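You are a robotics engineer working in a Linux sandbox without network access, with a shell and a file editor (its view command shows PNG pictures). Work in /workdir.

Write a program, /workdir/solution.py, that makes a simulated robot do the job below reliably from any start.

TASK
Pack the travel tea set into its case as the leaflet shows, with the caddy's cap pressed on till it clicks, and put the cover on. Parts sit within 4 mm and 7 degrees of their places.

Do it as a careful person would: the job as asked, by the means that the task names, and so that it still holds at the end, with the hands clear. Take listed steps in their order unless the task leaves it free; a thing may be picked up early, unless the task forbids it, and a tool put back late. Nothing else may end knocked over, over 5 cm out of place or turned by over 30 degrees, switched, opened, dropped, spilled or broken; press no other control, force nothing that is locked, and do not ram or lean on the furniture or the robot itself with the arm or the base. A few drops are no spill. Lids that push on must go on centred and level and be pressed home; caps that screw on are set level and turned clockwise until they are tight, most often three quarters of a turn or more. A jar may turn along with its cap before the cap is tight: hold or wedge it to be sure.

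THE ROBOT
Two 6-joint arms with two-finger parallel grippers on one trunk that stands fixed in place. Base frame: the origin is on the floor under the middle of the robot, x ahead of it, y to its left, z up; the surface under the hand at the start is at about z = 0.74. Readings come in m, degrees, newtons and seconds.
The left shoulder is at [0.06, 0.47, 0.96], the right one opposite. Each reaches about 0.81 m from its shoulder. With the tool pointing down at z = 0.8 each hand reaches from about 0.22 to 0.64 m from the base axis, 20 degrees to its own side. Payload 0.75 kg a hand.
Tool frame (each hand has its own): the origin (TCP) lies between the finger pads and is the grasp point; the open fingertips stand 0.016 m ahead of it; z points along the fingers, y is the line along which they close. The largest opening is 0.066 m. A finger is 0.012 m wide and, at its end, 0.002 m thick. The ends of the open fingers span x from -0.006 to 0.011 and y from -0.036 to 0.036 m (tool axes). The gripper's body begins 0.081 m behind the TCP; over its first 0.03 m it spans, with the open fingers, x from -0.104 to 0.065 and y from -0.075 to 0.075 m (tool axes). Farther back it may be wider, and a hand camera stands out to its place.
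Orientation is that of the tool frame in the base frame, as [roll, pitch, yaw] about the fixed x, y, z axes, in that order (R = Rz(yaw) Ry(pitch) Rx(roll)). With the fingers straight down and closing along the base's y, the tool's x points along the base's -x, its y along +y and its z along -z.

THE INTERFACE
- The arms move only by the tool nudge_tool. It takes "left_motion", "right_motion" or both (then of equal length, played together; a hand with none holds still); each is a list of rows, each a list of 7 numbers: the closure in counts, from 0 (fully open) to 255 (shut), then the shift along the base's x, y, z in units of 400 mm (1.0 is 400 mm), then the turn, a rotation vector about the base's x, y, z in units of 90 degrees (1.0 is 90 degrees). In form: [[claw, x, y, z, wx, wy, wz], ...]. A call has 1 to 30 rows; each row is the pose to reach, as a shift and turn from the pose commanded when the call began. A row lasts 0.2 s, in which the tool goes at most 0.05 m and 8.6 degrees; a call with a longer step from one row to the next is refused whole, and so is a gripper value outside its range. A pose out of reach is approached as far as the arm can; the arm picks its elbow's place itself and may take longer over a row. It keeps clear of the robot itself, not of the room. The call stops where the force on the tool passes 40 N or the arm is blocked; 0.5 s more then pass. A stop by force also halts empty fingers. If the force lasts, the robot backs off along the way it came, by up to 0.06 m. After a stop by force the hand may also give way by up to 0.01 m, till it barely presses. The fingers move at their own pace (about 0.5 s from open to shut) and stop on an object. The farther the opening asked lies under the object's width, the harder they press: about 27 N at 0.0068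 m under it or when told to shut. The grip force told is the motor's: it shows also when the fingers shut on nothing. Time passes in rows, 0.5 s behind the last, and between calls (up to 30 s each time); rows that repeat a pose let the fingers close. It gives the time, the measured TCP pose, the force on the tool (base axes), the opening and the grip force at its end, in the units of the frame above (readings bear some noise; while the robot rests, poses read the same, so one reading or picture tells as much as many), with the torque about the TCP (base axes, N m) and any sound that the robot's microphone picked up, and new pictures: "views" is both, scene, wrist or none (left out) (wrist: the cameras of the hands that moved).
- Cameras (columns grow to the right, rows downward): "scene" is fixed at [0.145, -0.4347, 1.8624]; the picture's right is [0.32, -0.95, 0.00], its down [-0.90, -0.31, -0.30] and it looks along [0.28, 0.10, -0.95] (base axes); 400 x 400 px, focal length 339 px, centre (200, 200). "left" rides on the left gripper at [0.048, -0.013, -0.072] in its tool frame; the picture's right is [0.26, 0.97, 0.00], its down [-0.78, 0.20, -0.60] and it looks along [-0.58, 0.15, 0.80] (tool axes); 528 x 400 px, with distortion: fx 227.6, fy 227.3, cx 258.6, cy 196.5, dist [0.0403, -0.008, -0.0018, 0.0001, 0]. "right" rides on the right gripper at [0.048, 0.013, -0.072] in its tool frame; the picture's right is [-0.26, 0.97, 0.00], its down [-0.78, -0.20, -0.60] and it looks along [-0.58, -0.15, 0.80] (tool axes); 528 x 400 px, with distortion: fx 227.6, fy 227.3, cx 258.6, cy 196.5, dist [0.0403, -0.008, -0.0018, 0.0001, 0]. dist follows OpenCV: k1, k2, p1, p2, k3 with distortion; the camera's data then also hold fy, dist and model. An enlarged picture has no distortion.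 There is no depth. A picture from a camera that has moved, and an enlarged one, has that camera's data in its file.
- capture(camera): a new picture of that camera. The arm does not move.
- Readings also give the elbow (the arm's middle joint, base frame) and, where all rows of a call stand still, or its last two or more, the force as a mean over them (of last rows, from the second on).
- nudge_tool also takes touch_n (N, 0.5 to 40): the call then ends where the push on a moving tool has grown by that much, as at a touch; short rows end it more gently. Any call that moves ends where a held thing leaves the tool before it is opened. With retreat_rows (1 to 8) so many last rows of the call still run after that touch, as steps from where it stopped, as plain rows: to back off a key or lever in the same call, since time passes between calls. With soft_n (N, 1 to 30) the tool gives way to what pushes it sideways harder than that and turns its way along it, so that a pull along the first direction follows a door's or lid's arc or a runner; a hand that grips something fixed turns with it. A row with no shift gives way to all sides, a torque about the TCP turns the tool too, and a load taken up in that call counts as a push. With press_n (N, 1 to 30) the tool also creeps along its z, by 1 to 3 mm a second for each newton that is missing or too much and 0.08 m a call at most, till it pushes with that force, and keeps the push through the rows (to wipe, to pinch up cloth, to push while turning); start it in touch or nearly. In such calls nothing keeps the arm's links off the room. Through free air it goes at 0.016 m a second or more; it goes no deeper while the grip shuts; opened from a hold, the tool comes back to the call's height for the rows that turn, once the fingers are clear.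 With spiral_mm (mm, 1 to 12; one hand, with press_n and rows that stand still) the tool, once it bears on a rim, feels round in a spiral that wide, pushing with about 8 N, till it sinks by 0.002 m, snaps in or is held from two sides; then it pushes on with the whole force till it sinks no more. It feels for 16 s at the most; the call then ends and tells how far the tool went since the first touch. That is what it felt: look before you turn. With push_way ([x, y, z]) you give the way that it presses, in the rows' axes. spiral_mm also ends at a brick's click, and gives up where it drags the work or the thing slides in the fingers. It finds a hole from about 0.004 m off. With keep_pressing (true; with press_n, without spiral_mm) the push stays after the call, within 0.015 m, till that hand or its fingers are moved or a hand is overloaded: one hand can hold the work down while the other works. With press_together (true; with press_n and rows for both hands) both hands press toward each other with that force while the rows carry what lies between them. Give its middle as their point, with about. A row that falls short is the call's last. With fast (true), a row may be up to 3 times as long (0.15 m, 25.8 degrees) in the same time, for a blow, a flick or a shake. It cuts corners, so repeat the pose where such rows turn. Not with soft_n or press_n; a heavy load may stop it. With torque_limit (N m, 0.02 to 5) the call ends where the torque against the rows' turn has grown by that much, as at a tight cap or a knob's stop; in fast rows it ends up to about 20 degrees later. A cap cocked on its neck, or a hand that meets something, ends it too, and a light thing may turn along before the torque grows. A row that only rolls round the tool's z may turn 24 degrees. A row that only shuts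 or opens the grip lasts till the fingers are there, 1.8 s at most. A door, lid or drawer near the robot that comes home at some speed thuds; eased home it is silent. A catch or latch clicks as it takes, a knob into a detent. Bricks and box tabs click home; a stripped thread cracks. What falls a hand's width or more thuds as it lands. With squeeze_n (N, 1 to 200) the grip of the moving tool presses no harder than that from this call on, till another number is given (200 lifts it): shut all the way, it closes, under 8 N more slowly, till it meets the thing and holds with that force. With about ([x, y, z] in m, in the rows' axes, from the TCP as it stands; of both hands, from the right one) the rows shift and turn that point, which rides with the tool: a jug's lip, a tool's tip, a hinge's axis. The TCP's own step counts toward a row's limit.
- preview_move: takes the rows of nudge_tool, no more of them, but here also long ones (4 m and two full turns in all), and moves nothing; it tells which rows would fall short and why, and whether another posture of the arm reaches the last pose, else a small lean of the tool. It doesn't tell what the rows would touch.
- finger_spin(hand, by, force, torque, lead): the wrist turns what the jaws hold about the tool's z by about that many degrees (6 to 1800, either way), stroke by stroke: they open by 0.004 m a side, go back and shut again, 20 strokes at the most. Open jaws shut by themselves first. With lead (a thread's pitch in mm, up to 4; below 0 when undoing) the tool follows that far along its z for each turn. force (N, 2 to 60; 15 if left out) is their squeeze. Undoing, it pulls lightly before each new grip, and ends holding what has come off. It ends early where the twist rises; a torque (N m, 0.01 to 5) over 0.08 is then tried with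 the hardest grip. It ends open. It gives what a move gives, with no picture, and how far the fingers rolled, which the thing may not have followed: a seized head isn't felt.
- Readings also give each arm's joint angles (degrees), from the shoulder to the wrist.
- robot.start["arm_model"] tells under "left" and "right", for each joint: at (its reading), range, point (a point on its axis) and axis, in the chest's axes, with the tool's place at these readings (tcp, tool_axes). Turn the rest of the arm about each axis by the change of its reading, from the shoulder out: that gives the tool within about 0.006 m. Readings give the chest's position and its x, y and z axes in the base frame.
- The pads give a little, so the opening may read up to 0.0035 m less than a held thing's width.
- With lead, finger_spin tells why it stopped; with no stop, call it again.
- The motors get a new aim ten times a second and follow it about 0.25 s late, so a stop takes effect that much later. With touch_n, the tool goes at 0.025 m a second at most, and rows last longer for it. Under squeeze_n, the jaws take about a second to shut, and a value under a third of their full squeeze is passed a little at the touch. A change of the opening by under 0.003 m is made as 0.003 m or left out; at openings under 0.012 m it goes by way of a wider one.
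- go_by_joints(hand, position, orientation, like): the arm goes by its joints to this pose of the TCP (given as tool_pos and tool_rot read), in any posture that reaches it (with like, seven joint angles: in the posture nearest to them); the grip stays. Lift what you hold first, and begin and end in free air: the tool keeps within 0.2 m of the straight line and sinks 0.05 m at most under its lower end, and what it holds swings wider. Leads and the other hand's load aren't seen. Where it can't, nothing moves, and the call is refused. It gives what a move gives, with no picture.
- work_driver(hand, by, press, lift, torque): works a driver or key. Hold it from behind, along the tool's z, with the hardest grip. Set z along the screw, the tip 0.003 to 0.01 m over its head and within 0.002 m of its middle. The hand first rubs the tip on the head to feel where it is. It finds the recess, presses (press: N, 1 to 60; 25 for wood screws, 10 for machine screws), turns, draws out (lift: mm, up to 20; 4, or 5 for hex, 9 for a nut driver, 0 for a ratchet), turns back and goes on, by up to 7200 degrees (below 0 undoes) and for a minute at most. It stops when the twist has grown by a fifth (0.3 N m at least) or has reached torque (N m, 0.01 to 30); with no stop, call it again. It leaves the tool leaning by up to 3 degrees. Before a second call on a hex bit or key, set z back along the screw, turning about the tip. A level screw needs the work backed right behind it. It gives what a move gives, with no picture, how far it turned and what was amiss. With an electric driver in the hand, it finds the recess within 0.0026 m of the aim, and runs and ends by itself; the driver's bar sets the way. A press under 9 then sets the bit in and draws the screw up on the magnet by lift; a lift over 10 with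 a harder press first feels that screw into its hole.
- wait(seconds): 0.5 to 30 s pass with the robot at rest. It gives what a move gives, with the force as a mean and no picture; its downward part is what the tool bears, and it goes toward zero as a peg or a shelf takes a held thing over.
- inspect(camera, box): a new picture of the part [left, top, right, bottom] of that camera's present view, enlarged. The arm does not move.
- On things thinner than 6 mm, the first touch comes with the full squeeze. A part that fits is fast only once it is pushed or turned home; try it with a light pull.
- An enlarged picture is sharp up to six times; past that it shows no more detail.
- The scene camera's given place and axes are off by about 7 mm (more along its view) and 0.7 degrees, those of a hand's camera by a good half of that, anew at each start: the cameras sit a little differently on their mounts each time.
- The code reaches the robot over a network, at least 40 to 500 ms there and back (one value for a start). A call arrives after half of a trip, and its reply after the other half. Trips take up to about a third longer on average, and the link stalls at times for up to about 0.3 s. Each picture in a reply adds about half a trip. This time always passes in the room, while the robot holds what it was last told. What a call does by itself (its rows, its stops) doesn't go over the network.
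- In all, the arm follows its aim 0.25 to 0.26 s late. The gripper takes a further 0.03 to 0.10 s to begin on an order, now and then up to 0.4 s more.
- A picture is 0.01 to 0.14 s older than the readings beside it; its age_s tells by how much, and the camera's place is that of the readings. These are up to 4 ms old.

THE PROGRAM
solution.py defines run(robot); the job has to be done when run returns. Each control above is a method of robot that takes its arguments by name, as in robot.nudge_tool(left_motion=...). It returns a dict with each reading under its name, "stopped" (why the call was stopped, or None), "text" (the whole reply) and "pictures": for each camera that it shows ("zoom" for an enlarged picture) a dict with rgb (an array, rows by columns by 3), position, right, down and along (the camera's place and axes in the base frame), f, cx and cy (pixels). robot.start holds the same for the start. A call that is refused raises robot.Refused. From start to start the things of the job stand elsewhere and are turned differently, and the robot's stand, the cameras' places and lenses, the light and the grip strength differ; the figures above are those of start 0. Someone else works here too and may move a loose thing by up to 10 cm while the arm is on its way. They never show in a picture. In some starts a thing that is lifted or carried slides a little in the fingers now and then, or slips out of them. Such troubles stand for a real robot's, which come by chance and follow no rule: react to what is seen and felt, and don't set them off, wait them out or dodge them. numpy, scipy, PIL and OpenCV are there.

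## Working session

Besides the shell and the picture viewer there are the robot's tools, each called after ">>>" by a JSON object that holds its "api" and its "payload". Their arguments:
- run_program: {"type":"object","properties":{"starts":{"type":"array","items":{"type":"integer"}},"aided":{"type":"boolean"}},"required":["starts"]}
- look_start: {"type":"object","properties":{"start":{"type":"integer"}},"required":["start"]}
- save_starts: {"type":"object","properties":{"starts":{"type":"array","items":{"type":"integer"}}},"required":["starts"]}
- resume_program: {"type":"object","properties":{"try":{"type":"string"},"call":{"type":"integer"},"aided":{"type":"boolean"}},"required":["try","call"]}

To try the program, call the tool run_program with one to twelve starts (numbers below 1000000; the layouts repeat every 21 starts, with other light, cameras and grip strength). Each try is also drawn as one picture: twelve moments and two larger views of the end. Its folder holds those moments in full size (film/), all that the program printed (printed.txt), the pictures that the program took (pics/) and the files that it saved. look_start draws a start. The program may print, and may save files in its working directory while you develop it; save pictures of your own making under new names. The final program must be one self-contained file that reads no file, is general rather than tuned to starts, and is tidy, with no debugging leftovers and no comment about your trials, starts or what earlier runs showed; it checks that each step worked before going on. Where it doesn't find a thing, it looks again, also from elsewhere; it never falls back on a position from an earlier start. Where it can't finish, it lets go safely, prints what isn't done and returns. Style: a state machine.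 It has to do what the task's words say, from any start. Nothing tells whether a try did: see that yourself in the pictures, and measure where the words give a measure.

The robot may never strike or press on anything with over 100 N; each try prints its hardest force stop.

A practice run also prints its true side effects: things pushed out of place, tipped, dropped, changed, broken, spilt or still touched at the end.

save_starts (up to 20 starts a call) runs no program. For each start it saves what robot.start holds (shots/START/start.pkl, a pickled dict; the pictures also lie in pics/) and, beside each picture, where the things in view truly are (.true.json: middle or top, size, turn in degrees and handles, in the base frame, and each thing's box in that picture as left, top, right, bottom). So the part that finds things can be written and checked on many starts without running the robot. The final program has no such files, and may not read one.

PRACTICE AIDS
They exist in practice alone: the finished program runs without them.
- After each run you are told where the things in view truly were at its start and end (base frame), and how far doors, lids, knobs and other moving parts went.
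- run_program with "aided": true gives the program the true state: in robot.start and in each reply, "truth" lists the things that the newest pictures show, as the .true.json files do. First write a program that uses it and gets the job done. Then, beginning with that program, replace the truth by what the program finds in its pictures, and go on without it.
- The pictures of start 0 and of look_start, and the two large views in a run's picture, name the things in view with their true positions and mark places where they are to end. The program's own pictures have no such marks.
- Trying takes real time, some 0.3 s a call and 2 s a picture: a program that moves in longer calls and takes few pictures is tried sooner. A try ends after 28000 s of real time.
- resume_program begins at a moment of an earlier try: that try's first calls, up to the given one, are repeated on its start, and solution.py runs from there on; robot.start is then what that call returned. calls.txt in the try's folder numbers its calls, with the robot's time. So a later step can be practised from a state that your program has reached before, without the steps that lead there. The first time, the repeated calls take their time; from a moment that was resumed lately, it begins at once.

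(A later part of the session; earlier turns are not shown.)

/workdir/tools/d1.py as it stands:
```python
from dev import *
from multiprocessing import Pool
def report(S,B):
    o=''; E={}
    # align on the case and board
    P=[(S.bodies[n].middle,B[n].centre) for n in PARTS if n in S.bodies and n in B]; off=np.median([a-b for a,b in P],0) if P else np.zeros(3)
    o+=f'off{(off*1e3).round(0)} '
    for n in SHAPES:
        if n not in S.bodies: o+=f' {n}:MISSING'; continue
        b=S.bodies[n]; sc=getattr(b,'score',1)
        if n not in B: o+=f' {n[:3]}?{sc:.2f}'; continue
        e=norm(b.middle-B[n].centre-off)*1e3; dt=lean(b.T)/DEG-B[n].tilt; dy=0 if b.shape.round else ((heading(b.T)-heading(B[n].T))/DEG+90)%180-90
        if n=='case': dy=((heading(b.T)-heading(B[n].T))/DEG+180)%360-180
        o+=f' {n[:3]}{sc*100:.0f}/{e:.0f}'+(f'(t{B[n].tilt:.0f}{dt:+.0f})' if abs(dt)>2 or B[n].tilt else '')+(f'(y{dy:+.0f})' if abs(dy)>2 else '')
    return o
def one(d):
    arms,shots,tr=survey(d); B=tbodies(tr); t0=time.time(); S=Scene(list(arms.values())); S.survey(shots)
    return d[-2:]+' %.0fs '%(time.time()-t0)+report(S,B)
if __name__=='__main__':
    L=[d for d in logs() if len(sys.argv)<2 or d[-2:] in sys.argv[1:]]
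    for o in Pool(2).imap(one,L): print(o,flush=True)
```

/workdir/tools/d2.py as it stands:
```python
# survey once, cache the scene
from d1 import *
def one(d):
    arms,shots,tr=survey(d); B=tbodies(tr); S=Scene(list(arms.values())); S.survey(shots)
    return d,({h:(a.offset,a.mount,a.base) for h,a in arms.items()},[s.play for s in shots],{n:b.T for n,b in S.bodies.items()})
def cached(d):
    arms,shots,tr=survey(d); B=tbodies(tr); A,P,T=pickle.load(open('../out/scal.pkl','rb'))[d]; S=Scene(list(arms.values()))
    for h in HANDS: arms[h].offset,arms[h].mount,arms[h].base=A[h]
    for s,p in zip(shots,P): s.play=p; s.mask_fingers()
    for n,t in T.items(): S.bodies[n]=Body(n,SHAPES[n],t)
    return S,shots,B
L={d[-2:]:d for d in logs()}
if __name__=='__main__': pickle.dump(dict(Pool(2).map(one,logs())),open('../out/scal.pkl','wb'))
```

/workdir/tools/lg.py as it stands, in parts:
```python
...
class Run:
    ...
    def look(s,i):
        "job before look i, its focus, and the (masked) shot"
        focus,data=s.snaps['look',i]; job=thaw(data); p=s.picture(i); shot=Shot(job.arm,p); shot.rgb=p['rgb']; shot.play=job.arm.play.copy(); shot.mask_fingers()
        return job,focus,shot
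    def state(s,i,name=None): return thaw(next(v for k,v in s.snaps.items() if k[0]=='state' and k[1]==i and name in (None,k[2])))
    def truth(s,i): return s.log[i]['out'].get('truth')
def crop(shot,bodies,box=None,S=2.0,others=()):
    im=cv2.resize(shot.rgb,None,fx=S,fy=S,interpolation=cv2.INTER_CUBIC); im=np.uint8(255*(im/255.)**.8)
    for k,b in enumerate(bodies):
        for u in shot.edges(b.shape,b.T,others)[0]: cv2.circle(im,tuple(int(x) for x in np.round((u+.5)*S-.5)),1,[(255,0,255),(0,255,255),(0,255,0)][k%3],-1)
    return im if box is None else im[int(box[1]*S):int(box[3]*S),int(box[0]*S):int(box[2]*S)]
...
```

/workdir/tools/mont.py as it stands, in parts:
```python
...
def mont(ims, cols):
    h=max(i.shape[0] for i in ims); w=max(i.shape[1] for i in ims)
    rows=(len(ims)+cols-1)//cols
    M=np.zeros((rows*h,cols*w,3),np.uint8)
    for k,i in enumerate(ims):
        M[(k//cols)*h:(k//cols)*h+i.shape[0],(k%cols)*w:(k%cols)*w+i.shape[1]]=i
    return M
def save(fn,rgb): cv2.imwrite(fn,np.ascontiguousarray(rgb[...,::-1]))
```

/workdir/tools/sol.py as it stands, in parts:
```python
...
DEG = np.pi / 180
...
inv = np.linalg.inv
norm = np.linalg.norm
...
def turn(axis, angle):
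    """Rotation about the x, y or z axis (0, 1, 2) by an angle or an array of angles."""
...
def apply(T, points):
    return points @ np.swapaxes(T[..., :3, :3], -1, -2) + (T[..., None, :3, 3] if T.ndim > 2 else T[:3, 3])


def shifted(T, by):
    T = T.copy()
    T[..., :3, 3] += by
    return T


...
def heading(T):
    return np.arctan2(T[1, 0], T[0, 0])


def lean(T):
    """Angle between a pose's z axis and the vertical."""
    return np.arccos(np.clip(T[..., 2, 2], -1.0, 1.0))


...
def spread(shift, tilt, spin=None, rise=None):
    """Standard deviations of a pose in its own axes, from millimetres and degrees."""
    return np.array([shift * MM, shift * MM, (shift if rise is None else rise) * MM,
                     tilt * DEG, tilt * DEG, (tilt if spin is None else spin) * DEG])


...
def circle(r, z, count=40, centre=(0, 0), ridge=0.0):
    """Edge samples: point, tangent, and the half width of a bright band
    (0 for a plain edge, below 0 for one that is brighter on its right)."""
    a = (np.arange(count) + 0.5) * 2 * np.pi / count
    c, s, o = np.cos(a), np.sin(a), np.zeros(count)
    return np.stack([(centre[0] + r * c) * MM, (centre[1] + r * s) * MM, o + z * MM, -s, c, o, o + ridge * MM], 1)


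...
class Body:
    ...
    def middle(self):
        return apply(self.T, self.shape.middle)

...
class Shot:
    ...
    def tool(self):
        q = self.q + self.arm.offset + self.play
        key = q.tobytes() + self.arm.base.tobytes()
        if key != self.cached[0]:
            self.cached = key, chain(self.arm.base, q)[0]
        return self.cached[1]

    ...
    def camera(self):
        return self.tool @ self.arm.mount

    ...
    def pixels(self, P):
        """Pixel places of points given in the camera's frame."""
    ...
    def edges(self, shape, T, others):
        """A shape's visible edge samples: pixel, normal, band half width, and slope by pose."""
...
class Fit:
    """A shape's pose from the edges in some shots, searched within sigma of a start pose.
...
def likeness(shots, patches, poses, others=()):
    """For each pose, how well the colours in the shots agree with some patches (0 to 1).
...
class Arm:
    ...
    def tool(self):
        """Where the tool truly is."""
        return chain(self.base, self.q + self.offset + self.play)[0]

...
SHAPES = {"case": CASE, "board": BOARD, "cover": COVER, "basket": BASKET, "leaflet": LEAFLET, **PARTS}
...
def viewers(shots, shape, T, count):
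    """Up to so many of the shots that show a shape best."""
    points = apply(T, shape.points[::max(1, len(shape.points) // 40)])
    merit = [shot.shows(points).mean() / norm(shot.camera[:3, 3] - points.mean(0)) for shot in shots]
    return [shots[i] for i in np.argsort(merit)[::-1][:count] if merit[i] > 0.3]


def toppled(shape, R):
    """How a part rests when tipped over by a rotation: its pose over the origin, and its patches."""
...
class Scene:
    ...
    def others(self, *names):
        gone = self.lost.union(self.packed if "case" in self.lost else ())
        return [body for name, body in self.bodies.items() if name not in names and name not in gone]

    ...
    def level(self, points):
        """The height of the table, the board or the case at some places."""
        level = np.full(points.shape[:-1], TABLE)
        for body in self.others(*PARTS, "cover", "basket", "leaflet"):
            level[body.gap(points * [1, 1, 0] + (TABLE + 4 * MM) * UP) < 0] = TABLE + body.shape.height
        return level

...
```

```bash
cd /workdir && cut -c1-190 runs/019_start16/trace.txt | head -70
```

```text
0 survey None w=66.0 f=[0.6 0.7 0.2]
35 make_room scoop w=66.0 f=[9.4 7.2 1.2]
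35 search scoop w=66.0 f=[9.4 7.2 1.2]
   look 38: 2 seen LOST {'scoop'}  
   look 40: 4 seen LOST {'scoop'}  
   look 42: 4 seen LOST {'scoop'}  
42 make_room scoop w=66.0 f=[-11.  -19.5  -3.6]
== black cup left cost 3.4 tilt 0/0 [0.355, 0.0, 0.748] t=125 cpu=67 wall=163
   look 49: 10 seen | black cup 1.00 [ 5.  -1.6  0.4] tilt 0/0 
   look 51: 8 seen | black cup 0.99 [ 5.3 -1.3  0.6] tilt 0/0 
54 carry black cup w=45.0 f=[-3.9  5.3  3.3]
   look 56: 9 seen  | held 0.94 [ 4.7 -1.   1.5] tilt 0/1 grip [ 0.4  0.1  1.9  0.4  1.3 -0.1]
57 line_up black cup w=45.0 f=[-8.3 15.9  0.2]
   look 58: 4 seen  | held 0.92 [ 4.1 -0.7 -0.3] tilt 0/1 grip [ 0.4  0.2  1.9  0.3  1.3 -0.1]
   look 60: 5 seen  | held 0.95 [ 4.5 -2.  -0.9] tilt 1/1 grip [ 0.6  0.2  1.4  0.2  2.  -0.1]
60 set_down black cup w=45.0 f=[0.9 1.2 2.3]
      61 miss [ 0.9 -0.1  0.2] f [-8.1 13.4  1.2] gap 6.3
      62 miss [ 0.8 -0.3  1.9] f [-5.9  9.2  4.9] gap 0.4
62 release black cup w=45.0 f=[-5.9  9.2  4.9]
   look 66: 5 seen | black cup 0.99 [ 5.1 -1.9 -0.1] tilt 0/0 
66 make_room scoop w=58.2 f=[ 1.  -2.7 -5.2]
66 search scoop w=58.2 f=[ 1.  -2.7 -5.2]
   look 72: 2 seen LOST {'scoop'}  
   look 74: 4 seen LOST {'scoop'}  
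   look 76: 4 seen LOST {'scoop'}  
76 make_room scoop w=66.0 f=[-10.9 -18.1  -2. ]
== black cup left cost 3.8 tilt 0/0 [0.37, 0.09, 0.748] t=212 cpu=80 wall=217
   look 83: 6 seen | black cup 1.00 [ 6.2 -2.1  0.3] tilt 0/0 
   look 85: 6 seen | black cup 0.94 [ 6.2 -2.   0.5] tilt 0/0 
90 carry black cup w=45.3 f=[  8.5 -15.2  -0.1]
   look 92: 4 seen  | held 0.91 [ 6.6 -1.9  0.1] tilt 1/0 grip [-1.3  0.2 -0.1  0.5  0.8  0.2]
93 line_up black cup w=45.3 f=[  8.3 -10.6  -3.1]
   look 94: 9 seen  | held 0.92 [ 6.8 -3.1 -2.4] tilt 1/1 grip [-0.4 -0.1 -3.9  0.2  0.3  0.2]
   look 96: 8 seen  | held 0.90 [ 6.7 -4.3 -2.9] tilt 1/0 grip [-0.3 -0.1 -4.3  0.4  0.9  0.2]
96 set_down black cup w=45.3 f=[ 1.3 -0.3  3.2]
      97 miss [ 0.2 -0.   0.6] f [-7.2  8.1  3. ] gap 6.7
      98 miss [ 0.4 -1.   1.2] f [-2.   2.9  3. ] gap -0.2
98 release black cup w=45.3 f=[-2.   2.9  3. ]
   look 102: 10 seen | black cup 1.00 [ 5.7 -3.3  0.1] tilt 0/0 
102 make_room scoop w=58.5 f=[ 0.8 -2.9 -6.4]
102 search scoop w=58.5 f=[ 0.8 -2.9 -6.4]
   look 107: 2 seen LOST {'scoop'}  
   look 109: 4 seen LOST {'scoop'}  
   look 111: 4 seen LOST {'scoop'}  
111 make_room scoop w=66.0 f=[ -8.8 -14.9  -2. ]
== black cup left cost 3.4 tilt 0/0 [0.355, 0.0, 0.748] t=303 cpu=92 wall=271
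   look 118: 10 seen | black cup 1.00 [ 5.8 -2.9  0.5] tilt 0/0 
   look 120: 9 seen | black cup 0.99 [ 5.7 -3.3  0.7] tilt 0/0 
123 carry black cup w=45.3 f=[0.1 1.1 4.4]
   look 125: 8 seen  | held 0.91 [ 5.6 -4.2 -2.4] tilt 0/0 grip [ 0.6 -0.1 -2.8 -0.   0.6  0.1]
127 line_up black cup w=45.3 f=[-8.  15.7 -1.5]
   look 128: 4 seen  | held 0.91 [ 5.  -2.8  0.7] tilt 1/0 grip [-0.4  0.2  1.   0.5  1.   0.1]
   look 130: 5 seen  | held 0.96 [ 4.8 -4.2 -0.9] tilt 1/1 grip [-0.2  0.2  0.3  0.2  2.1  0.1]
130 set_down black cup w=45.3 f=[-0.4 -1.5  3.4]
      131 miss [-0.4 -0.4  0.4] f [-7.6 13.7  1.3] gap 6.5
      132 miss [-0.1  0.2  2. ] f [-3.9  6.7  4.5] gap 0.6
132 release black cup w=45.3 f=[-3.9  6.7  4.5]
   look 136: 6 seen | black cup 1.00 [ 5.7 -4.6 -0.1] tilt 0/0 
136 make_room scoop w=58.2 f=[ 1.2 -1.1 -4.7]
136 finish scoop w=58.2 f=[ 1.2 -1.1 -4.7]
END calls=140 t=379 cpu=97 wall=312 left: ['scoop', 'green cup', 'blue cup', 'white cup', 'black cup', 'pot', 'pitcher', 'caddy', 'cap', 'infuser', 'lid', 'cover'] {'scoop': 7, 'room': 7, ('
```

```bash
cd /workdir/tools && cat > q1.py <<'EOF'
from lg import *
# q1.py RUN:i RUN:i ... -> shots with the believed edges of case/parts, fit support of each
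ims=[]
for a in sys.argv[1:]:
    run,i=a.split(':'); i=int(i); R=Run(run); job,focus,shot=R.look(i); S=job.scene
    if job.grip is not None: S.bodies[job.name].T=shot.tool@inv(job.grip)
    o=''
    near=[b for b in S.bodies.values() if b.name not in('basket','leaflet') and norm(b.middle-shot.camera[:3,3])<.3+b.shape.size]
    im=cv2.resize(shot.rgb,None,fx=1.5,fy=1.5,interpolation=cv2.INTER_CUBIC); im=np.uint8(255*(im/255.)**.8)
    for b in near:
        oth=[x for x in S.bodies.values() if x is not b]
        f=Fit([shot],b.shape,b.T,spread(2,.8),oth,shot.tool)
        if f.count: o+=' %s %d/%.2f'%(b.name,f.count,f.support)
        for u in shot.edges(b.shape,f.T,oth)[0]: cv2.circle(im,tuple(int(x) for x in np.round((u+.5)*1.5-.5)),1,(255,0,255) if b.name=='case' else (0,255,255),-1)
    print(a,focus,o); ims.append(im)
save(mont(ims,2))
EOF
cat mont.py; python q1.py 019_start1:470 019_start1:485 019_start1:487 019_start1:489; grep -n -B8 -A3 "LOST {'case'}" ../runs/019_start0/trace.txt | head -30 | cut -c1-170;  grep -n -B8 -A1 "LOST {'case'}" ../runs/019_start3/trace.txt | head -12 | cut -c1-170
```

```text
import sys, pickle, numpy as np, cv2
def mont(ims, cols):
    h=max(i.shape[0] for i in ims); w=max(i.shape[1] for i in ims)
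    rows=(len(ims)+cols-1)//cols
    M=np.zeros((rows*h,cols*w,3),np.uint8)
    for k,i in enumerate(ims):
        M[(k//cols)*h:(k//cols)*h+i.shape[0],(k%cols)*w:(k%cols)*w+i.shape[1]]=i
    return M
def save(fn,rgb): cv2.imwrite(fn,np.ascontiguousarray(rgb[...,::-1]))
019_start1:470 pot  case 18/0.95 board 29/0.96 pitcher 15/0.97 pot 28/0.85 infuser 137/0.83
019_start1:485 None  case 166/0.87 board 25/1.00 cover 19/0.93 cap 79/0.71 pitcher 68/0.98 black cup 26/0.85 green cup 58/0.97 blue cup 56/0.99 caddy 17/0.86 scoop 148/0.95 infuser 10/0.00 white cup 56/0.98
019_start1:487 None  case 147/0.89 board 38/0.90 cover 21/0.95 cap 42/0.56 pitcher 69/0.98 pot 70/0.96 black cup 58/0.97 blue cup 43/0.94 caddy 11/0.00 scoop 148/0.96 white cup 56/0.96
019_start1:489 None  case 172/0.83 board 157/0.97 cap 71/0.90 pitcher 67/0.97 pot 69/0.96 black cup 37/1.00 green cup 59/0.97 blue cup 56/0.98 scoop 97/0.77 white cup 56/0.98
231-      413 miss [-0.1 -0.9  1.4] f [6.4 2.4 7.3] gap -0.5
232-   look 414: 3 seen | pot 0.82 [ 4.8 13.1  0.3] tilt 1/0 | held 0.90 [ 5.8 13.7 -1.1] tilt 1/0 grip [0.2 0.3 1.7 0.2 0.7 0.1]
233-414 release infuser w=52.4 f=[6.4 2.4 7.3]
234-   look 418: 2 seen | infuser 0.72 [ 4.6 13.  -0.2] tilt 0/0 
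235-418 accept infuser w=66.0 f=[ 0.2 -0.9 -4.8]
236-418 preview lid w=66.0 f=[ 0.2 -0.9 -4.8]
237-   look 420: 1 seen | case UNSEEN [ 5.9 12.1 -0.9] tilt 0/0 yaw 1.2 
238-420 search case w=66.0 f=[11.5  3.1 -3.3]
239:   look 423: 1 seen LOST {'case'}  
240:   look 425: 1 seen LOST {'case'}  
241:   look 427: 1 seen LOST {'case'}  
242-427 search case w=66.0 f=[-9.1 -1.2 -1.2]
243:   look 432: 0 seen LOST {'case'}  
244:   look 434: 1 seen LOST {'case'}  
245:   look 436: 0 seen LOST {'case'}  
246:   look 438: 0 seen LOST {'case'}  
247:   look 441: 2 seen LOST {'case'}  
248:   look 443: 1 seen LOST {'case'}  
249:   look 445: 1 seen LOST {'case'}  
250:   look 449: 1 seen LOST {'case'}  
251:   look 451: 1 seen LOST {'case'}  
252:   look 453: 1 seen LOST {'case'}  
253:   look 455: 1 seen LOST {'case'}  
254:   look 457: 1 seen LOST {'case'}  
255:   look 459: 1 seen LOST {'case'}  
256:   look 461: 1 seen LOST {'case'}  
257:   look 463: 1 seen LOST {'case'}  
258-463 search case w=66.0 f=[9.6 8.9 1.4]
259:   look 466: 1 seen LOST {'case'}  
260:   look 468: 1 seen LOST {'case'}  
361-   look 640: 2 seen | infuser 0.82 [ 0.9  4.4 -0.2] tilt 1/0 
362-   look 642: 2 seen | infuser 0.86 [ 0.6  4.6 -0.2] tilt 1/0 
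363-645 carry infuser w=53.0 f=[-3.3 -5.4  1.7]
364-   look 647: 3 seen  | held 0.89 [ 1.6  4.  -1. ] tilt 0/0 grip [ 0.2  0.1 -0.4  0.4 -0.1 -0. ]
365-648 line_up infuser w=53.0 f=[14.6  9.8 -3.6]
366-   look 649: 2 seen | pot UNSEEN [1.7 3.2 0.4] tilt 0/0 | held 0.81 [ 4.1  2.  -0.8] tilt 0/1 grip [ 0.2  0.1 -0.4  0.4 -0.1 -0. ]
367-649 retry infuser w=53.0 f=[14.6  9.8 -3.6]
368-649 carry infuser w=53.0 f=[14.6  9.8 -3.6]
369:   look 650: 2 seen LOST {'case'}  | held 0.81 [ 4.1  2.  -0.7] tilt 0/1 grip [-0. -0.  0. -0.  0.  0.]
370-651 line_up infuser w=53.0 f=[-16.4 -17.7  -0.7]
371:   look 652: 3 seen LOST {'case'}  | held 0.88 [ 1.3  3.7 -0.6] tilt 1/0 grip [-0.  -0.  -0.  -0.1 -0.   0. ]
372:   look 654: 2 seen LOST {'case'}  | held 0.86 [0.7 4.8 0.2] tilt 1/0 grip [-0.  -0.   0.   0.1  0.   0. ]Traceback (most recent call last):
  File "/workdir/tools/q1.py", line 16, in <module>
    save(mont(ims,2))
    ~~~~^^^^^^^^^^^^^
TypeError: save() missing 1 required positional argument: 'rgb'
```

```bash
cd /workdir/tools && sed -i "s#save(mont(ims,2))#save('../out/m1.png',mont(ims,2))#" q1.py && cat > q2.py <<'EOF'
from lg import *
R=Run('019_start16')
for i in (42,66,76,111,136):
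    j=R.state(i,'make_room'); b=j.scene.bodies['scoop']; print(i,b.middle.round(4),'lean %.0f'%(lean(b.T)/DEG),b.T[:3,:3].round(2).tolist())
print([t for t in R.truth(38) if 'scoop' in t['name']])
ims=[]
j=R.state(42,'make_room'); b=j.scene.bodies['scoop']
for i in (38,40,42):
    job,focus,shot=R.look(i); c=shot.pixels(apply(inv(shot.camera),b.middle)); box=np.r_[np.maximum(c-[80,55],0),np.maximum(c-[80,55],0)+[160,110]]
    ims+=[crop(shot,[],box,4),crop(shot,[b],box,4)]
save('../out/m1.png',mont(ims,2))
EOF
python q2.py
```

```text
42 [0.28 0.07 0.75] lean 128 [[-0.12, -0.6, 0.79], [-0.99, 0.12, -0.06], [-0.06, -0.79, -0.61]]
66 [0.29 0.07 0.75] lean 129 [[-0.13, -0.62, 0.78], [-0.99, 0.12, -0.07], [-0.05, -0.78, -0.63]]
76 [0.29 0.07 0.75] lean 39 [[0.11, -0.78, -0.62], [0.99, 0.1, 0.05], [0.02, -0.62, 0.78]]
111 [0.29 0.07 0.75] lean 39 [[-0.11, 0.78, -0.62], [-0.99, -0.1, 0.06], [-0.02, 0.62, 0.78]]
136 [0.29 0.07 0.75] lean 40 [[-0.12, 0.76, -0.64], [-0.99, -0.1, 0.07], [-0.01, 0.65, 0.76]]
[{'name': 'bamboo tea scoop', 'centre': [0.282, 0.071, 0.749], 'size': [0.106, 0.022, 0.015], 'yaw': 83.0, 'tilt': 42, 'foot_top_z': [0.736, 0.762]}]
```

View /workdir/out/m1.png

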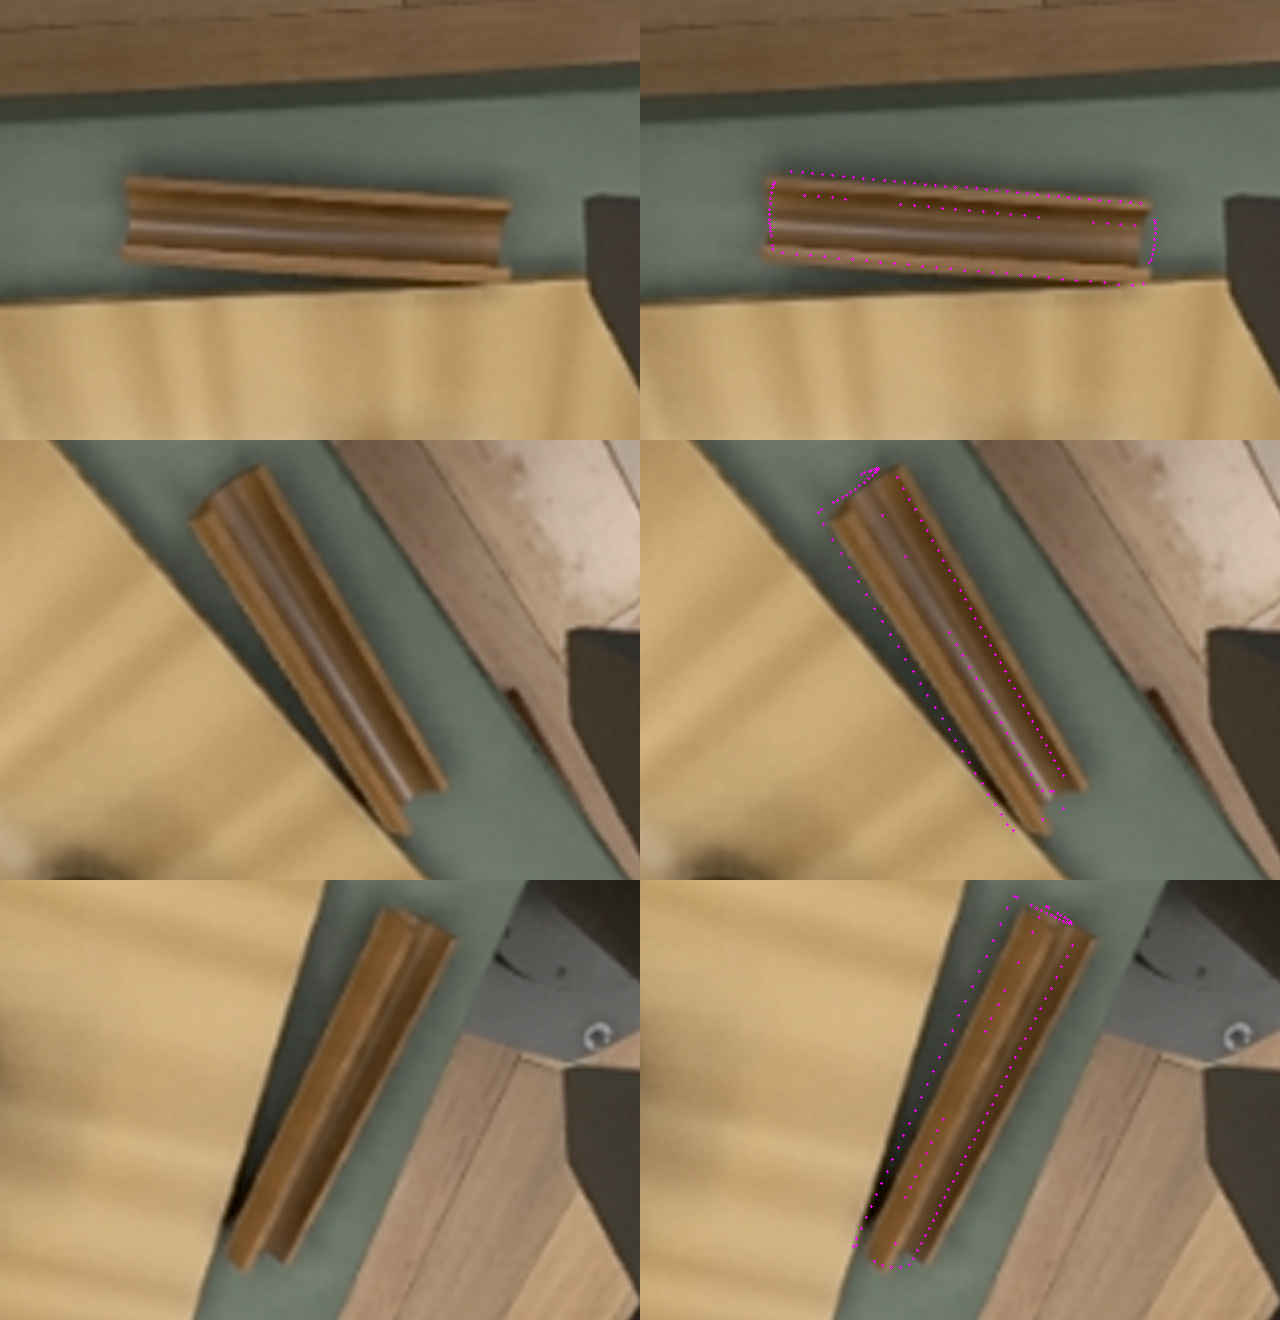

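```bash
cd /workdir/tools && cat > q2.py <<'EOF'
from lg import *
def test(shots,S,T):
    shape=SHAPES['scoop']; others=S.others('scoop'); shots=viewers(shots,shape,T,5); mid=apply(T,shape.middle); o=''
    for a in (0,20,-20,42,-42,65,-65,130,-130,180):
        R=turn(2,heading(T))@turn(0,a*DEG); rest,patches=toppled(shape,R); st=shifted(rest,np.r_[mid[:2],S.level(mid)])
        f=Fit(shots,shape,st,spread(3,3,5,rise=1.5),others)
        o+='\n  %4d -> lean %3.0f sup %.2f like %.2f %.2f n%d'%(a,lean(f.T)/DEG,f.support,likeness(shots,patches,f.T[None],others)[0],likeness(shots,shape.patches,f.T[None],others)[0],f.count)
    print(o)
R=Run('019_start16')
j=R.state(42,'make_room'); b=j.scene.bodies['scoop']
test([R.look(i)[2] for i in (38,40,42)],j.scene,b.T)
from d2 import cached,L
for k in ('37','40','21'):
    S,shots,B=cached(L[k]); print(k,B['scoop'].tilt); test(shots,S,S.bodies['scoop'].T)
EOF
python q2.py
```

```text
     0 -> lean   5 sup 0.54 like 0.59 0.54 n430
    20 -> lean  17 sup 0.62 like 0.69 0.81 n437
   -20 -> lean  20 sup 0.55 like 0.62 0.63 n458
    42 -> lean  42 sup 0.77 like 0.68 0.78 n454
   -42 -> lean  47 sup 0.59 like 0.71 0.78 n481
    65 -> lean  54 sup 0.68 like 0.71 0.79 n483
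   -65 -> lean  66 sup 0.64 like 0.70 0.70 n509
   130 -> lean 129 sup 0.66 like 0.67 0.25 n327
  -130 -> lean 127 sup 0.80 like 0.68 0.25 n324
   180 -> lean 176 sup 0.66 like 0.63 0.25 n256
37 42

     0 -> lean   3 sup 0.54 like 0.49 0.39 n707
    20 -> lean  22 sup 0.53 like 0.56 0.51 n719
   -20 -> lean  15 sup 0.48 like 0.52 0.52 n719
    42 -> lean  43 sup 0.56 like 0.61 0.57 n664
   -42 -> lean  44 sup 0.74 like 0.78 0.72 n850
    65 -> lean  59 sup 0.57 like 0.62 0.56 n648
   -65 -> lean  68 sup 0.63 like 0.77 0.59 n796
   130 -> lean 135 sup 0.57 like 0.71 0.23 n541
  -130 -> lean 130 sup 0.59 like 0.55 0.25 n423
   180 -> lean 173 sup 0.58 like 0.73 0.25 n414
40 18

     0 -> lean   6 sup 0.76 like 0.79 0.81 n493
    20 -> lean  15 sup 0.70 like 0.65 0.64 n492
   -20 -> lean  18 sup 0.80 like 0.72 0.74 n549
    42 -> lean  47 sup 0.60 like 0.65 0.61 n370
   -42 -> lean  33 sup 0.73 like 0.65 0.68 n560
    65 -> lean  70 sup 0.64 like 0.73 0.71 n435
   -65 -> lean  63 sup 0.73 like 0.78 0.56 n543
   130 -> lean 124 sup 0.76 like 0.78 0.23 n473
  -130 -> lean 133 sup 0.76 like 0.63 0.25 n294
   180 -> lean 178 sup 0.72 like 0.74 0.25 n268
21 0

     0 -> lean   0 sup 0.75 like 0.78 0.80 n629
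    20 -> lean  15 sup 0.69 like 0.76 0.79 n662
   -20 -> lean  17 sup 0.68 like 0.70 0.72 n696
    42 -> lean  46 sup 0.70 like 0.75 0.71 n700
   -42 -> lean  41 sup 0.67 like 0.77 0.74 n715
    65 -> lean  60 sup 0.69 like 0.78 0.71 n663
   -65 -> lean  59 sup 0.68 like 0.81 0.73 n718
   130 -> lean 136 sup 0.78 like 0.84 0.23 n479
  -130 -> lean 132 sup 0.68 like 0.72 0.22 n433
   180 -> lean 179 sup 0.63 like 0.75 0.25 n424
```

```bash
cd /workdir && awk '/== cap/{p=1} /== infuser/{p=0} p' runs/019_start3/trace.txt | cut -c1-165 | head -90
```

```text
== cap left cost 4.0 tilt 9/9 [0.31, -0.015, 0.74] t=873 cpu=74 wall=578
   look 498: 4 seen | cap 0.83 [-1.3  5.6 -0.8] tilt 0/0 
   look 500: 4 seen | cap 0.86 [-0.9  5.7 -0.7] tilt 0/0 
505 carry cap w=44.5 f=[-11.7   8.1   1.7]
   look 507: 3 seen  | held 0.93 [-1.2  5.5 -0.1] tilt 0/1 grip [ 0.1 -0.1  1.  -0.1  0.2 -0. ]
509 line_up cap w=44.5 f=[  6.7 -12.1  -3.3]
   look 510: 3 seen  | held 0.89 [-2.7  2.7  0.1] tilt 0/0 grip [ 0.1 -0.1  1.  -0.3  0.2 -0.1]
   look 512: 2 seen  | held 0.87 [-2.4  3.3 -0.7] tilt 0/0 grip [ 0.2 -0.1  0.7  0.2  0.3 -0.1]
512 set_down cap w=44.5 f=[ 0.8 -1.8  3.7]
      513 miss [-0.6  0.3  0.6] f [-5.3  7.9  2.2] gap 6.6
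      514 miss [-0.6 -0.5  1.5] f [-3.8  8.6  4.2] gap 0.1
514 release cap w=44.5 f=[-3.8  8.6  4.2]
   look 518: 3 seen | cap 0.83 [-2.6  4.  -0.3] tilt 0/0 
518 preview cap w=58.1 f=[  5.4 -11.2  -3.6]
   look 524: 1 seen | case 0.93 [ 1.2  3.4 -1.1] tilt 0/0 yaw 0.3 
   look 525: 2 seen | caddy 0.86 [ 1.9  3.5 -0.8] tilt 2/0 
== cap right cost 0.5 tilt 9/9 seat t=943 cpu=76 wall=616
   look 529: 2 seen | cap 0.99 [-2.   3.7 -0.3] tilt 0/0 
   look 531: 2 seen | cap 0.86 [-2.4  3.5 -0.4] tilt 0/0 
535 carry cap w=44.5 f=[-2.9 -6.2  3.5]
   look 537: 3 seen  | held 0.91 [0.3 1.8 0.7] tilt 1/0 grip [0.4 0.  1.4 0.2 0.5 0.2]
538 line_up cap w=44.5 f=[1.6 1.2 2.9]
   look 539: 2 seen | caddy UNSEEN [ 1.8  4.  -0.8] tilt 2/0 | held 0.90 [ 2.5  3.8 -0.6] tilt 0/0 grip [0.5 0.  1.  0.1 0.7 0.2]
   look 541: 2 seen | caddy UNSEEN [ 1.8  4.  -0.8] tilt 2/0 | held 0.92 [ 3.2  3.  -0.2] tilt 1/0 grip [ 0.4  0.   1.3 -0.4  0.5  0.2]
   look 543: 3 seen | caddy 0.88 [-4.1 -0.4 -2. ] tilt 0/0 | held 0.92 [2.9 3.3 0.1] tilt 1/1 grip [ 0.5  0.   1.2 -0.1  0.5  0.2]
543 insert cap w=44.5 f=[-2.7 -0.2  2.3]
      544 miss [-0.   2.3  0.2] f [20.2  6.7 -2.6] gap 13.7
      545 miss [-0.2  0.7  0.2] f [19.2  6.6 -2.2] gap 13.7
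      546 miss [2.8 0.5 9.4] f [ 7.3  3.  10.7] gap 12.9
      548 miss [4.  0.8 7. ] f [9.4 2.6 8.5] gap 10.6
      550 miss [1.8 0.8 2.2] f [18.5  5.  -2.3] gap 5.5
      551 miss [2.2 0.6 6.5] f [-12.2  -4.6   7.2] gap 4.8
   look 552: 2 seen | caddy UNSEEN [-2.1  0.6 -4. ] tilt 0/5 | held 0.86 [ 2.1  3.4 -0.5] tilt 8/9 grip [-0.8 -0.2  2.7 -0.7  7.4  0.2]
552 retry cap w=44.1 f=[-12.2  -4.6   7.2]
552 carry cap w=44.1 f=[-12.2  -4.6   7.2]
   look 554: 1 seen  | held 0.89 [ 3.4  3.4 -1.2] tilt 8/9 grip [-0.8 -0.1  2.4 -0.5  7.7  0.2]
555 line_up cap w=44.1 f=[-10.1  -3.9   0.9]
   look 556: 2 seen | caddy UNSEEN [-3.1 -0.4 -2. ] tilt 0/0 | held 0.83 [ 2.4  3.5 -0.2] tilt 0/1 grip [-0.2 -0.   0.3  0.1 -0.1  0. ]
   look 558: 2 seen | caddy UNSEEN [-3.1 -0.4 -2. ] tilt 0/0 | held 0.87 [2.2 3.3 0.1] tilt 0/1 grip [-0.1  0.   0.2 -0.   0.1 -0. ]
   look 560: 2 seen | caddy UNSEEN [-3.1 -0.4 -2. ] tilt 0/0 | held 0.80 [2.7 2.8 0.3] tilt 0/1 grip [-0.3 -0.   0.5 -0.1 -0.6  0. ]
560 insert cap w=44.1 f=[2.9 1.6 2.7]
      561 miss [ 0.4  0.4 -1. ] f [24.5  6.2 -2.9] gap 12.6
      562 miss [-0.1  0.4 -1.1] f [22.6  7.7 -2.7] gap 12.5
      563 miss [ 0.1  0.4 -0.8] f [-4.5 -0.7 -2.6] gap 12.8
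      564 miss [1.1 1.  8.9] f [-7.6 -2.5  8.4] gap 12.1
      566 miss [2.4 0.7 8.9] f [19.6  5.6  1.9] gap 12.3
      568 miss [2.8 1.8 9.1] f [10.2  3.2  2.1] gap 12.5
568 retry cap w=44.1 f=[10.2  3.2  2.1]
568 carry cap w=44.1 f=[10.2  3.2  2.1]
   look 570: 2 seen  | held 0.87 [ 2.9  3.2 -0.4] tilt 3/3 grip [-0.3  0.1  0.1  0.5  1.5  0. ]
571 line_up cap w=44.1 f=[-21.8  -8.   -0.6]
   look 572: 2 seen | caddy UNSEEN [-3.  -0.4 -2. ] tilt 0/0 | held 0.83 [ 2.6  3.4 -0.6] tilt 1/0 grip [-0.3  0.1  0.2  0.3  1.1  0. ]
   look 574: 2 seen | caddy UNSEEN [-3.  -0.4 -2. ] tilt 0/0 | held 0.86 [ 3.1  3.9 -0.3] tilt 1/0 grip [-0.3  0.1 -0.   0.5  1.6  0. ]
   look 576: 2 seen | caddy UNSEEN [-3.  -0.4 -2. ] tilt 0/0 | held 0.87 [ 3.4  3.6 -0.8] tilt 0/0 grip [-0.3  0.1 -0.   0.1  1.3  0. ]
576 insert cap w=44.1 f=[0.5 0.  3.4]
      577 miss [ 0.3  0.7 -0.8] f [24.5  7.9 -2.4] gap 12.8
      578 miss [-0.1  0.5 -1.2] f [23.5  7.3 -2.6] gap 12.4
      579 miss [-0.1  0.5 -1. ] f [22.5  7.1 -3.4] gap 12.6
      580 miss [-0.7  0.1 -0.8] f [11.4  3.  -4.2] gap 12.8
      581 miss [1.7 0.4 9.2] f [ 7.7  1.6 10.4] gap 12.4
      583 miss [2.1 0.6 8.8] f [-0.2  0.1  8.5] gap 12.2
      585 miss [2.7 1.2 8.8] f [18.1  4.   6.4] gap 12.3
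585 retry cap w=44.1 f=[18.1  4.   6.4]
585 carry cap w=44.1 f=[18.1  4.   6.4]
   look 587: 2 seen  | held 0.89 [ 3.3  3.7 -1. ] tilt 2/2 grip [-0.2  0.   0.   0.4  1.1  0. ]
588 line_up cap w=44.1 f=[0.9 1.9 4.1]
   look 589: 3 seen  | held 0.89 [0.  2.6 0.5] tilt 0/0 grip [-0.3 -0.   0.7  0.4  0.7  0. ]
   look 591: 3 seen  | held 0.87 [-0.4  2.7 -0. ] tilt 0/0 grip [-0.2 -0.   0.3  0.3  0.6  0. ]
591 set_down cap w=44.1 f=[-1.2 -0.5  2.7]
      592 miss [0.3 0.6 0.3] f [ -8.  -12.4   1.9] gap 6.4
      593 miss [0.3 0.3 1.5] f [ 0.6 -0.5  5.9] gap 0.0
593 release cap w=44.1 f=[ 0.6 -0.5  5.9]
   look 597: 3 seen | cap 0.75 [-0.7  4.  -0.4] tilt 0/0 
597 preview cap w=58.1 f=[-0.6 -2.3 -5.5]
   look 601: 1 seen | case 0.90 [ 2.2  3.2 -1. ] tilt 0/0 yaw 0.5 
   look 602: 2 seen | caddy 0.87 [ 2.6  3.1 -1.4] tilt 2/0 
== cap right cost 0.4 tilt 0/0 seat t=1070 cpu=82 wall=731
   look 606: 3 seen | cap 0.97 [-0.4  4.  -0.4] tilt 0/0 
   look 608: 3 seen | cap 0.83 [-0.7  3.5 -0.5] tilt 0/0 
613 carry cap w=44.1 f=[-4.9 -8.   2. ]
   look 615: 3 seen  | held 0.90 [-0.5  2.4  0.8] tilt 1/0 grip [-0.6  0.   1.6  0.5 -0.2  0.1]
616 line_up cap w=44.1 f=[7.7 2.4 2. ]
   look 617: 2 seen | caddy UNSEEN [ 2.7  3.1 -1.4] tilt 2/0 | held 0.86 [ 2.7  3.5 -0.8] tilt 1/0 grip [-0.5  0.   1.  -0.  -0.4  0.1]
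   look 619: 2 seen | caddy 0.79 [ 2.7  3.8 -0.9] tilt 4/0 | held 0.86 [ 2.3  3.5 -2.3] tilt 1/0 grip [-0.4  0.1  1.  -0.3 -0.2  0.1]
   look 621: 2 seen | caddy UNSEEN [ 2.7  3.8 -0.9] tilt 4/0 | held 0.87 [ 2.7  3.5 -0.4] tilt 1/1 grip [-0.4  0.1  0.8  0.3 -0.   0.1]
621 insert cap w=44.1 f=[-6.1 -1.4  2.5]
      622 miss [-1.6  0.1 -2. ] f [-16.7  -6.2   1.9] gap 11.8
      623 miss [ 1.2  0.9 -1.2] f [15.7  5.7 -3.3] gap 12.4
      624 miss [-0.7  0.1 -0.9] f [-3.7 -1.5 -4.6] gap 12.8
      625 miss [-0.4  0.   1. ] f [-8.9 -2.9 -4.3] gap 14.7
```

```bash
cd /workdir && grep -E "^==|BLOCKED|TEXT|retry|search|make_room|withdraw|recover|UNSEEN" runs/019_start0/trace.txt | cut -c1-150 | head -42; echo; awk '/== blue cup/{p=1} /== white/{p=0} /== black/{p=0} /== green/{p=0} p' runs/019_start3/trace.txt | cut -c1-150 | head -50
```

```text
35 search pot w=66.0 f=[10.1  8.5  0.9]
== scoop right cost 0.3 tilt 0/0 seat t=190 cpu=190 wall=316
== black cup right cost 0.0 tilt 0/0 seat t=289 cpu=195 wall=370
== green cup right cost 0.0 tilt 0/0 seat t=338 cpu=197 wall=401
== white cup right cost 0.0 tilt 0/0 seat t=384 cpu=199 wall=430
== blue cup right cost 0.8 tilt 18/18 seat t=430 cpu=202 wall=460
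== caddy right cost 0.6 tilt 18/18 seat t=478 cpu=205 wall=492
== pitcher left cost 4.5 tilt 18/18 [0.34, 0.0, 0.748] t=527 cpu=207 wall=523
== pitcher right cost 0.0 tilt 1/0 seat t=575 cpu=209 wall=550
   look 277: 3 seen LOST {'pitcher'} | pitcher UNSEEN [-39.3  90.5   3.4] tilt 1/0 
== pitcher right cost 0.0 tilt 0/0 seat t=596 cpu=210 wall=559
== pot left cost 15.3 tilt 48/48 [0.34, 0.0, 0.748] t=637 cpu=213 wall=589
== pot right cost 0.0 tilt 1/0 seat t=692 cpu=215 wall=622
== cap right cost 1.0 tilt 18/18 seat t=758 cpu=217 wall=662
   look 380: 2 seen | caddy UNSEEN [ 7.6 12.5 -0.7] tilt 0/0 | held 0.87 [ 7.5 12.3 -0.6] tilt 0/0 grip [ 1.   0.2  0.2 -0.3  0.4  0.2]
   look 386: 2 seen | caddy UNSEEN [ 7.6 12.5 -0.7] tilt 0/0 | held 0.90 [ 7.7 12.  -0.5] tilt 0/0 grip [ 1.1  0.1  0.2 -0.3  0.2  0.2]
   TEXT 388 heard: snap
== infuser right cost 0.0 tilt 0/0 seat t=810 cpu=218 wall=700
   look 420: 1 seen | case UNSEEN [ 5.9 12.1 -0.9] tilt 0/0 yaw 1.2 
420 search case w=66.0 f=[11.5  3.1 -3.3]
427 search case w=66.0 f=[-9.1 -1.2 -1.2]
463 search case w=66.0 f=[9.6 8.9 1.4]
470 search case w=66.0 f=[-9.6 -0.8 -1.2]
   BLOCKED 475 ('no free way',) ['step', 'search', 'tour', 'travel', 'route']
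475 recover case w=65.6 f=[-7.6  8.  -4.3]
475 search case w=65.6 f=[-7.6  8.  -4.3]
484 search case w=66.0 f=[-10.5  -0.2  -1.6]
END calls=523 t=1104 cpu=233 wall=883 left: ['lid', 'cover'] {('search', 'pot'): 2, 'pitcher': 3, ('search', 'case'): 6, 'blocked': 1}

== blue cup left cost 3.0 tilt 0/0 [0.31, -0.015, 0.74] t=421 cpu=51 wall=311
   look 239: 7 seen | blue cup 0.97 [-1.6  6.7 -0.4] tilt 0/0 
   look 241: 7 seen | blue cup 0.98 [-1.1  6.8 -0.2] tilt 0/0 
245 carry blue cup w=44.5 f=[ 7.6 -4.4 -0.4]
   look 247: 4 seen  | held 0.86 [-0.9  5.9  1.1] tilt 1/0 grip [-0.6  0.   1.9  0.8  0.5 -0.2]
248 line_up blue cup w=44.5 f=[-7.6 15.1 -0.3]
   look 249: 3 seen  | held 0.95 [-0.9  3.3  1.5] tilt 0/1 grip [-0.6  0.1  2.1  0.7  0.3 -0.2]
   look 251: 2 seen  | held 0.96 [-1.2  3.9  1.1] tilt 1/1 grip [-0.7 -0.1  2.2  0.3  0.3 -0.2]
251 set_down blue cup w=44.5 f=[-1.   0.1  3.5]
      252 miss [ 0.3 -1.5  0.2] f [-5.3 14.2  0.8] gap 6.3
      253 miss [ 1.2 -1.4  3. ] f [-2.4  4.9  5.4] gap 1.6
253 release blue cup w=44.5 f=[-2.4  4.9  5.4]
   look 257: 3 seen | blue cup 0.99 [-0.7  4.6 -0. ] tilt 0/0 
== blue cup right cost 0.0 tilt 0/0 seat t=466 cpu=53 wall=335
   look 265: 2 seen | blue cup 0.98 [-0.6  4.8 -0.4] tilt 0/0 
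   look 267: 2 seen | blue cup 0.99 [-0.8  4.9 -0.2] tilt 0/0 
270 carry blue cup w=45.2 f=[-1.2 -1.8  4.5]
   look 272: 3 seen  | held 0.80 [-0.2  2.9  1.3] tilt 1/0 grip [ 0.7 -0.   0.5  0.7  1.   0.1]
273 line_up blue cup w=45.2 f=[-16.9 -10.8  -0.6]
   look 274: 3 seen | case 0.88 [ 2.8  3.3 -1.1] tilt 0/0 yaw 0.3 | held 0.89 [ 2.9  3.5 -0.1] tilt 1/1 grip [ 0.7 -0.2  0.7  0.2  0.7  0.1]
   look 276: 3 seen | case 0.88 [ 2.2  4.6 -1.1] tilt 0/0 yaw 0.5 | held 0.90 [2.3 4.5 0.8] tilt 0/0 grip [ 0.6 -0.1  0.8  0.2  0.5  0. ]
   look 278: 3 seen | case 0.91 [ 2.2  4.6 -1.1] tilt 0/0 yaw 0.5 | held 0.95 [ 2.6  4.8 -0.1] tilt 0/1 grip [ 0.6 -0.1  0.7  0.3  0.6  0. ]
278 insert blue cup w=45.2 f=[4.3 3.1 2.8]
      279 miss [-0.1 -0.2  1.3] f [ 2.   0.3 -0.4] gap 20.9
      280 miss [-0.2 -0.2  1.3] f [-3.1 -1.8 -0.1] gap 20.9
      281 miss [-0.2 -0.7  1.2] f [-3.1 -2.3  0. ] gap 20.9
      282 miss [0.5 0.6 0. ] f [10.   7.1 -0.3] gap 19.6
      283 miss [ 0.9  1.  -0.2] f [2.7 1.3 3.6] gap 9.0
      284 miss [0.9 1.  3. ] f [-1.6 -1.6  7.8] gap 1.1
   look 285: 3 seen | case 0.89 [ 2.2  4.5 -1. ] tilt 0/0 yaw 0.6 | held 0.96 [ 2.5  4.2 -0. ] tilt 1/0 grip [ 0.7 -0.1  0.6  0.1  0.8  0.1]
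285 release blue cup w=45.2 f=[-1.6 -1.6  7.8]
   look 289: 4 seen | blue cup 0.97 [ 3.5  5.6 -3.5] tilt 3/1 
== blue cup right cost 0.1 tilt 3/0 seat t=521 cpu=55 wall=366
   look 294: 3 seen | blue cup 0.99 [ 3.7  4.8 -3.8] tilt 3/1 
   look 296: 4 seen | blue cup 0.99 [ 1.6  3.8 -2.4] tilt 2/1 
299 carry blue cup w=45.2 f=[ 1.2 -0.1  4. ]
   look 301: 3 seen  | held 0.90 [ 1.   2.6 -0.5] tilt 0/1 grip [ 0.7 -0.1  1.9  0.5 -1.  -0. ]
302 line_up blue cup w=45.2 f=[19.8 13.4 -1.3]
   look 303: 3 seen | case 0.88 [ 0.4  3.3 -1. ] tilt 0/0 yaw 0.4 | held 0.92 [ 1.1  3.3 -0.1] tilt 0/1 grip [ 0.7 -0.1  2.   0.5 -1.  -0. ]
   look 305: 3 seen | case 0.88 [ 0.6  3.5 -1. ] tilt 0/0 yaw 0.4 | held 0.91 [1.2 2.6 0.3] tilt 0/1 grip [ 0.6 -0.1  2.2  0.4 -1.3 -0. ]
   look 307: 3 seen | case 0.91 [ 0.5  3.1 -1. ] tilt 0/0 yaw 0.4 | held 0.95 [1.3 2.9 0.3] tilt 0/1 grip [ 0.6 -0.1  2.1  0.3 -1.2 -0. ]
307 insert blue cup w=45.2 f=[1.4 0.7 2.9]
      308 miss [0.3 0.8 0.8] f [-16.9  -9.3   1.3] gap 20.4
      309 miss [-0.6 -0.1 -0.7] f [18.6 11.3 -4.8] gap 18.9
      310 miss [1.1 0.5 1.7] f [-5.2 -3.4 -1.2] gap 21.3
      311 miss [1.1 0.9 1.5] f [8.6 6.  0.2] gap 21.1
      312 miss [-0.3  0.2 -1.5] f [-1.6 -0.4  2.6] gap 7.6
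      313 miss [1.  0.6 2.9] f [-1.4 -0.7  5.7] gap 1.0
   look 314: 3 seen | case 0.88 [ 0.4  3.  -1. ] tilt 0/0 yaw 0.4 | held 0.95 [ 2.2  3.2 -0.1] tilt 0/0 grip [ 0.7 -0.1  2.   0.4 -0.9 -0. ]
314 release blue cup w=45.2 f=[-1.4 -0.7  5.7]
```

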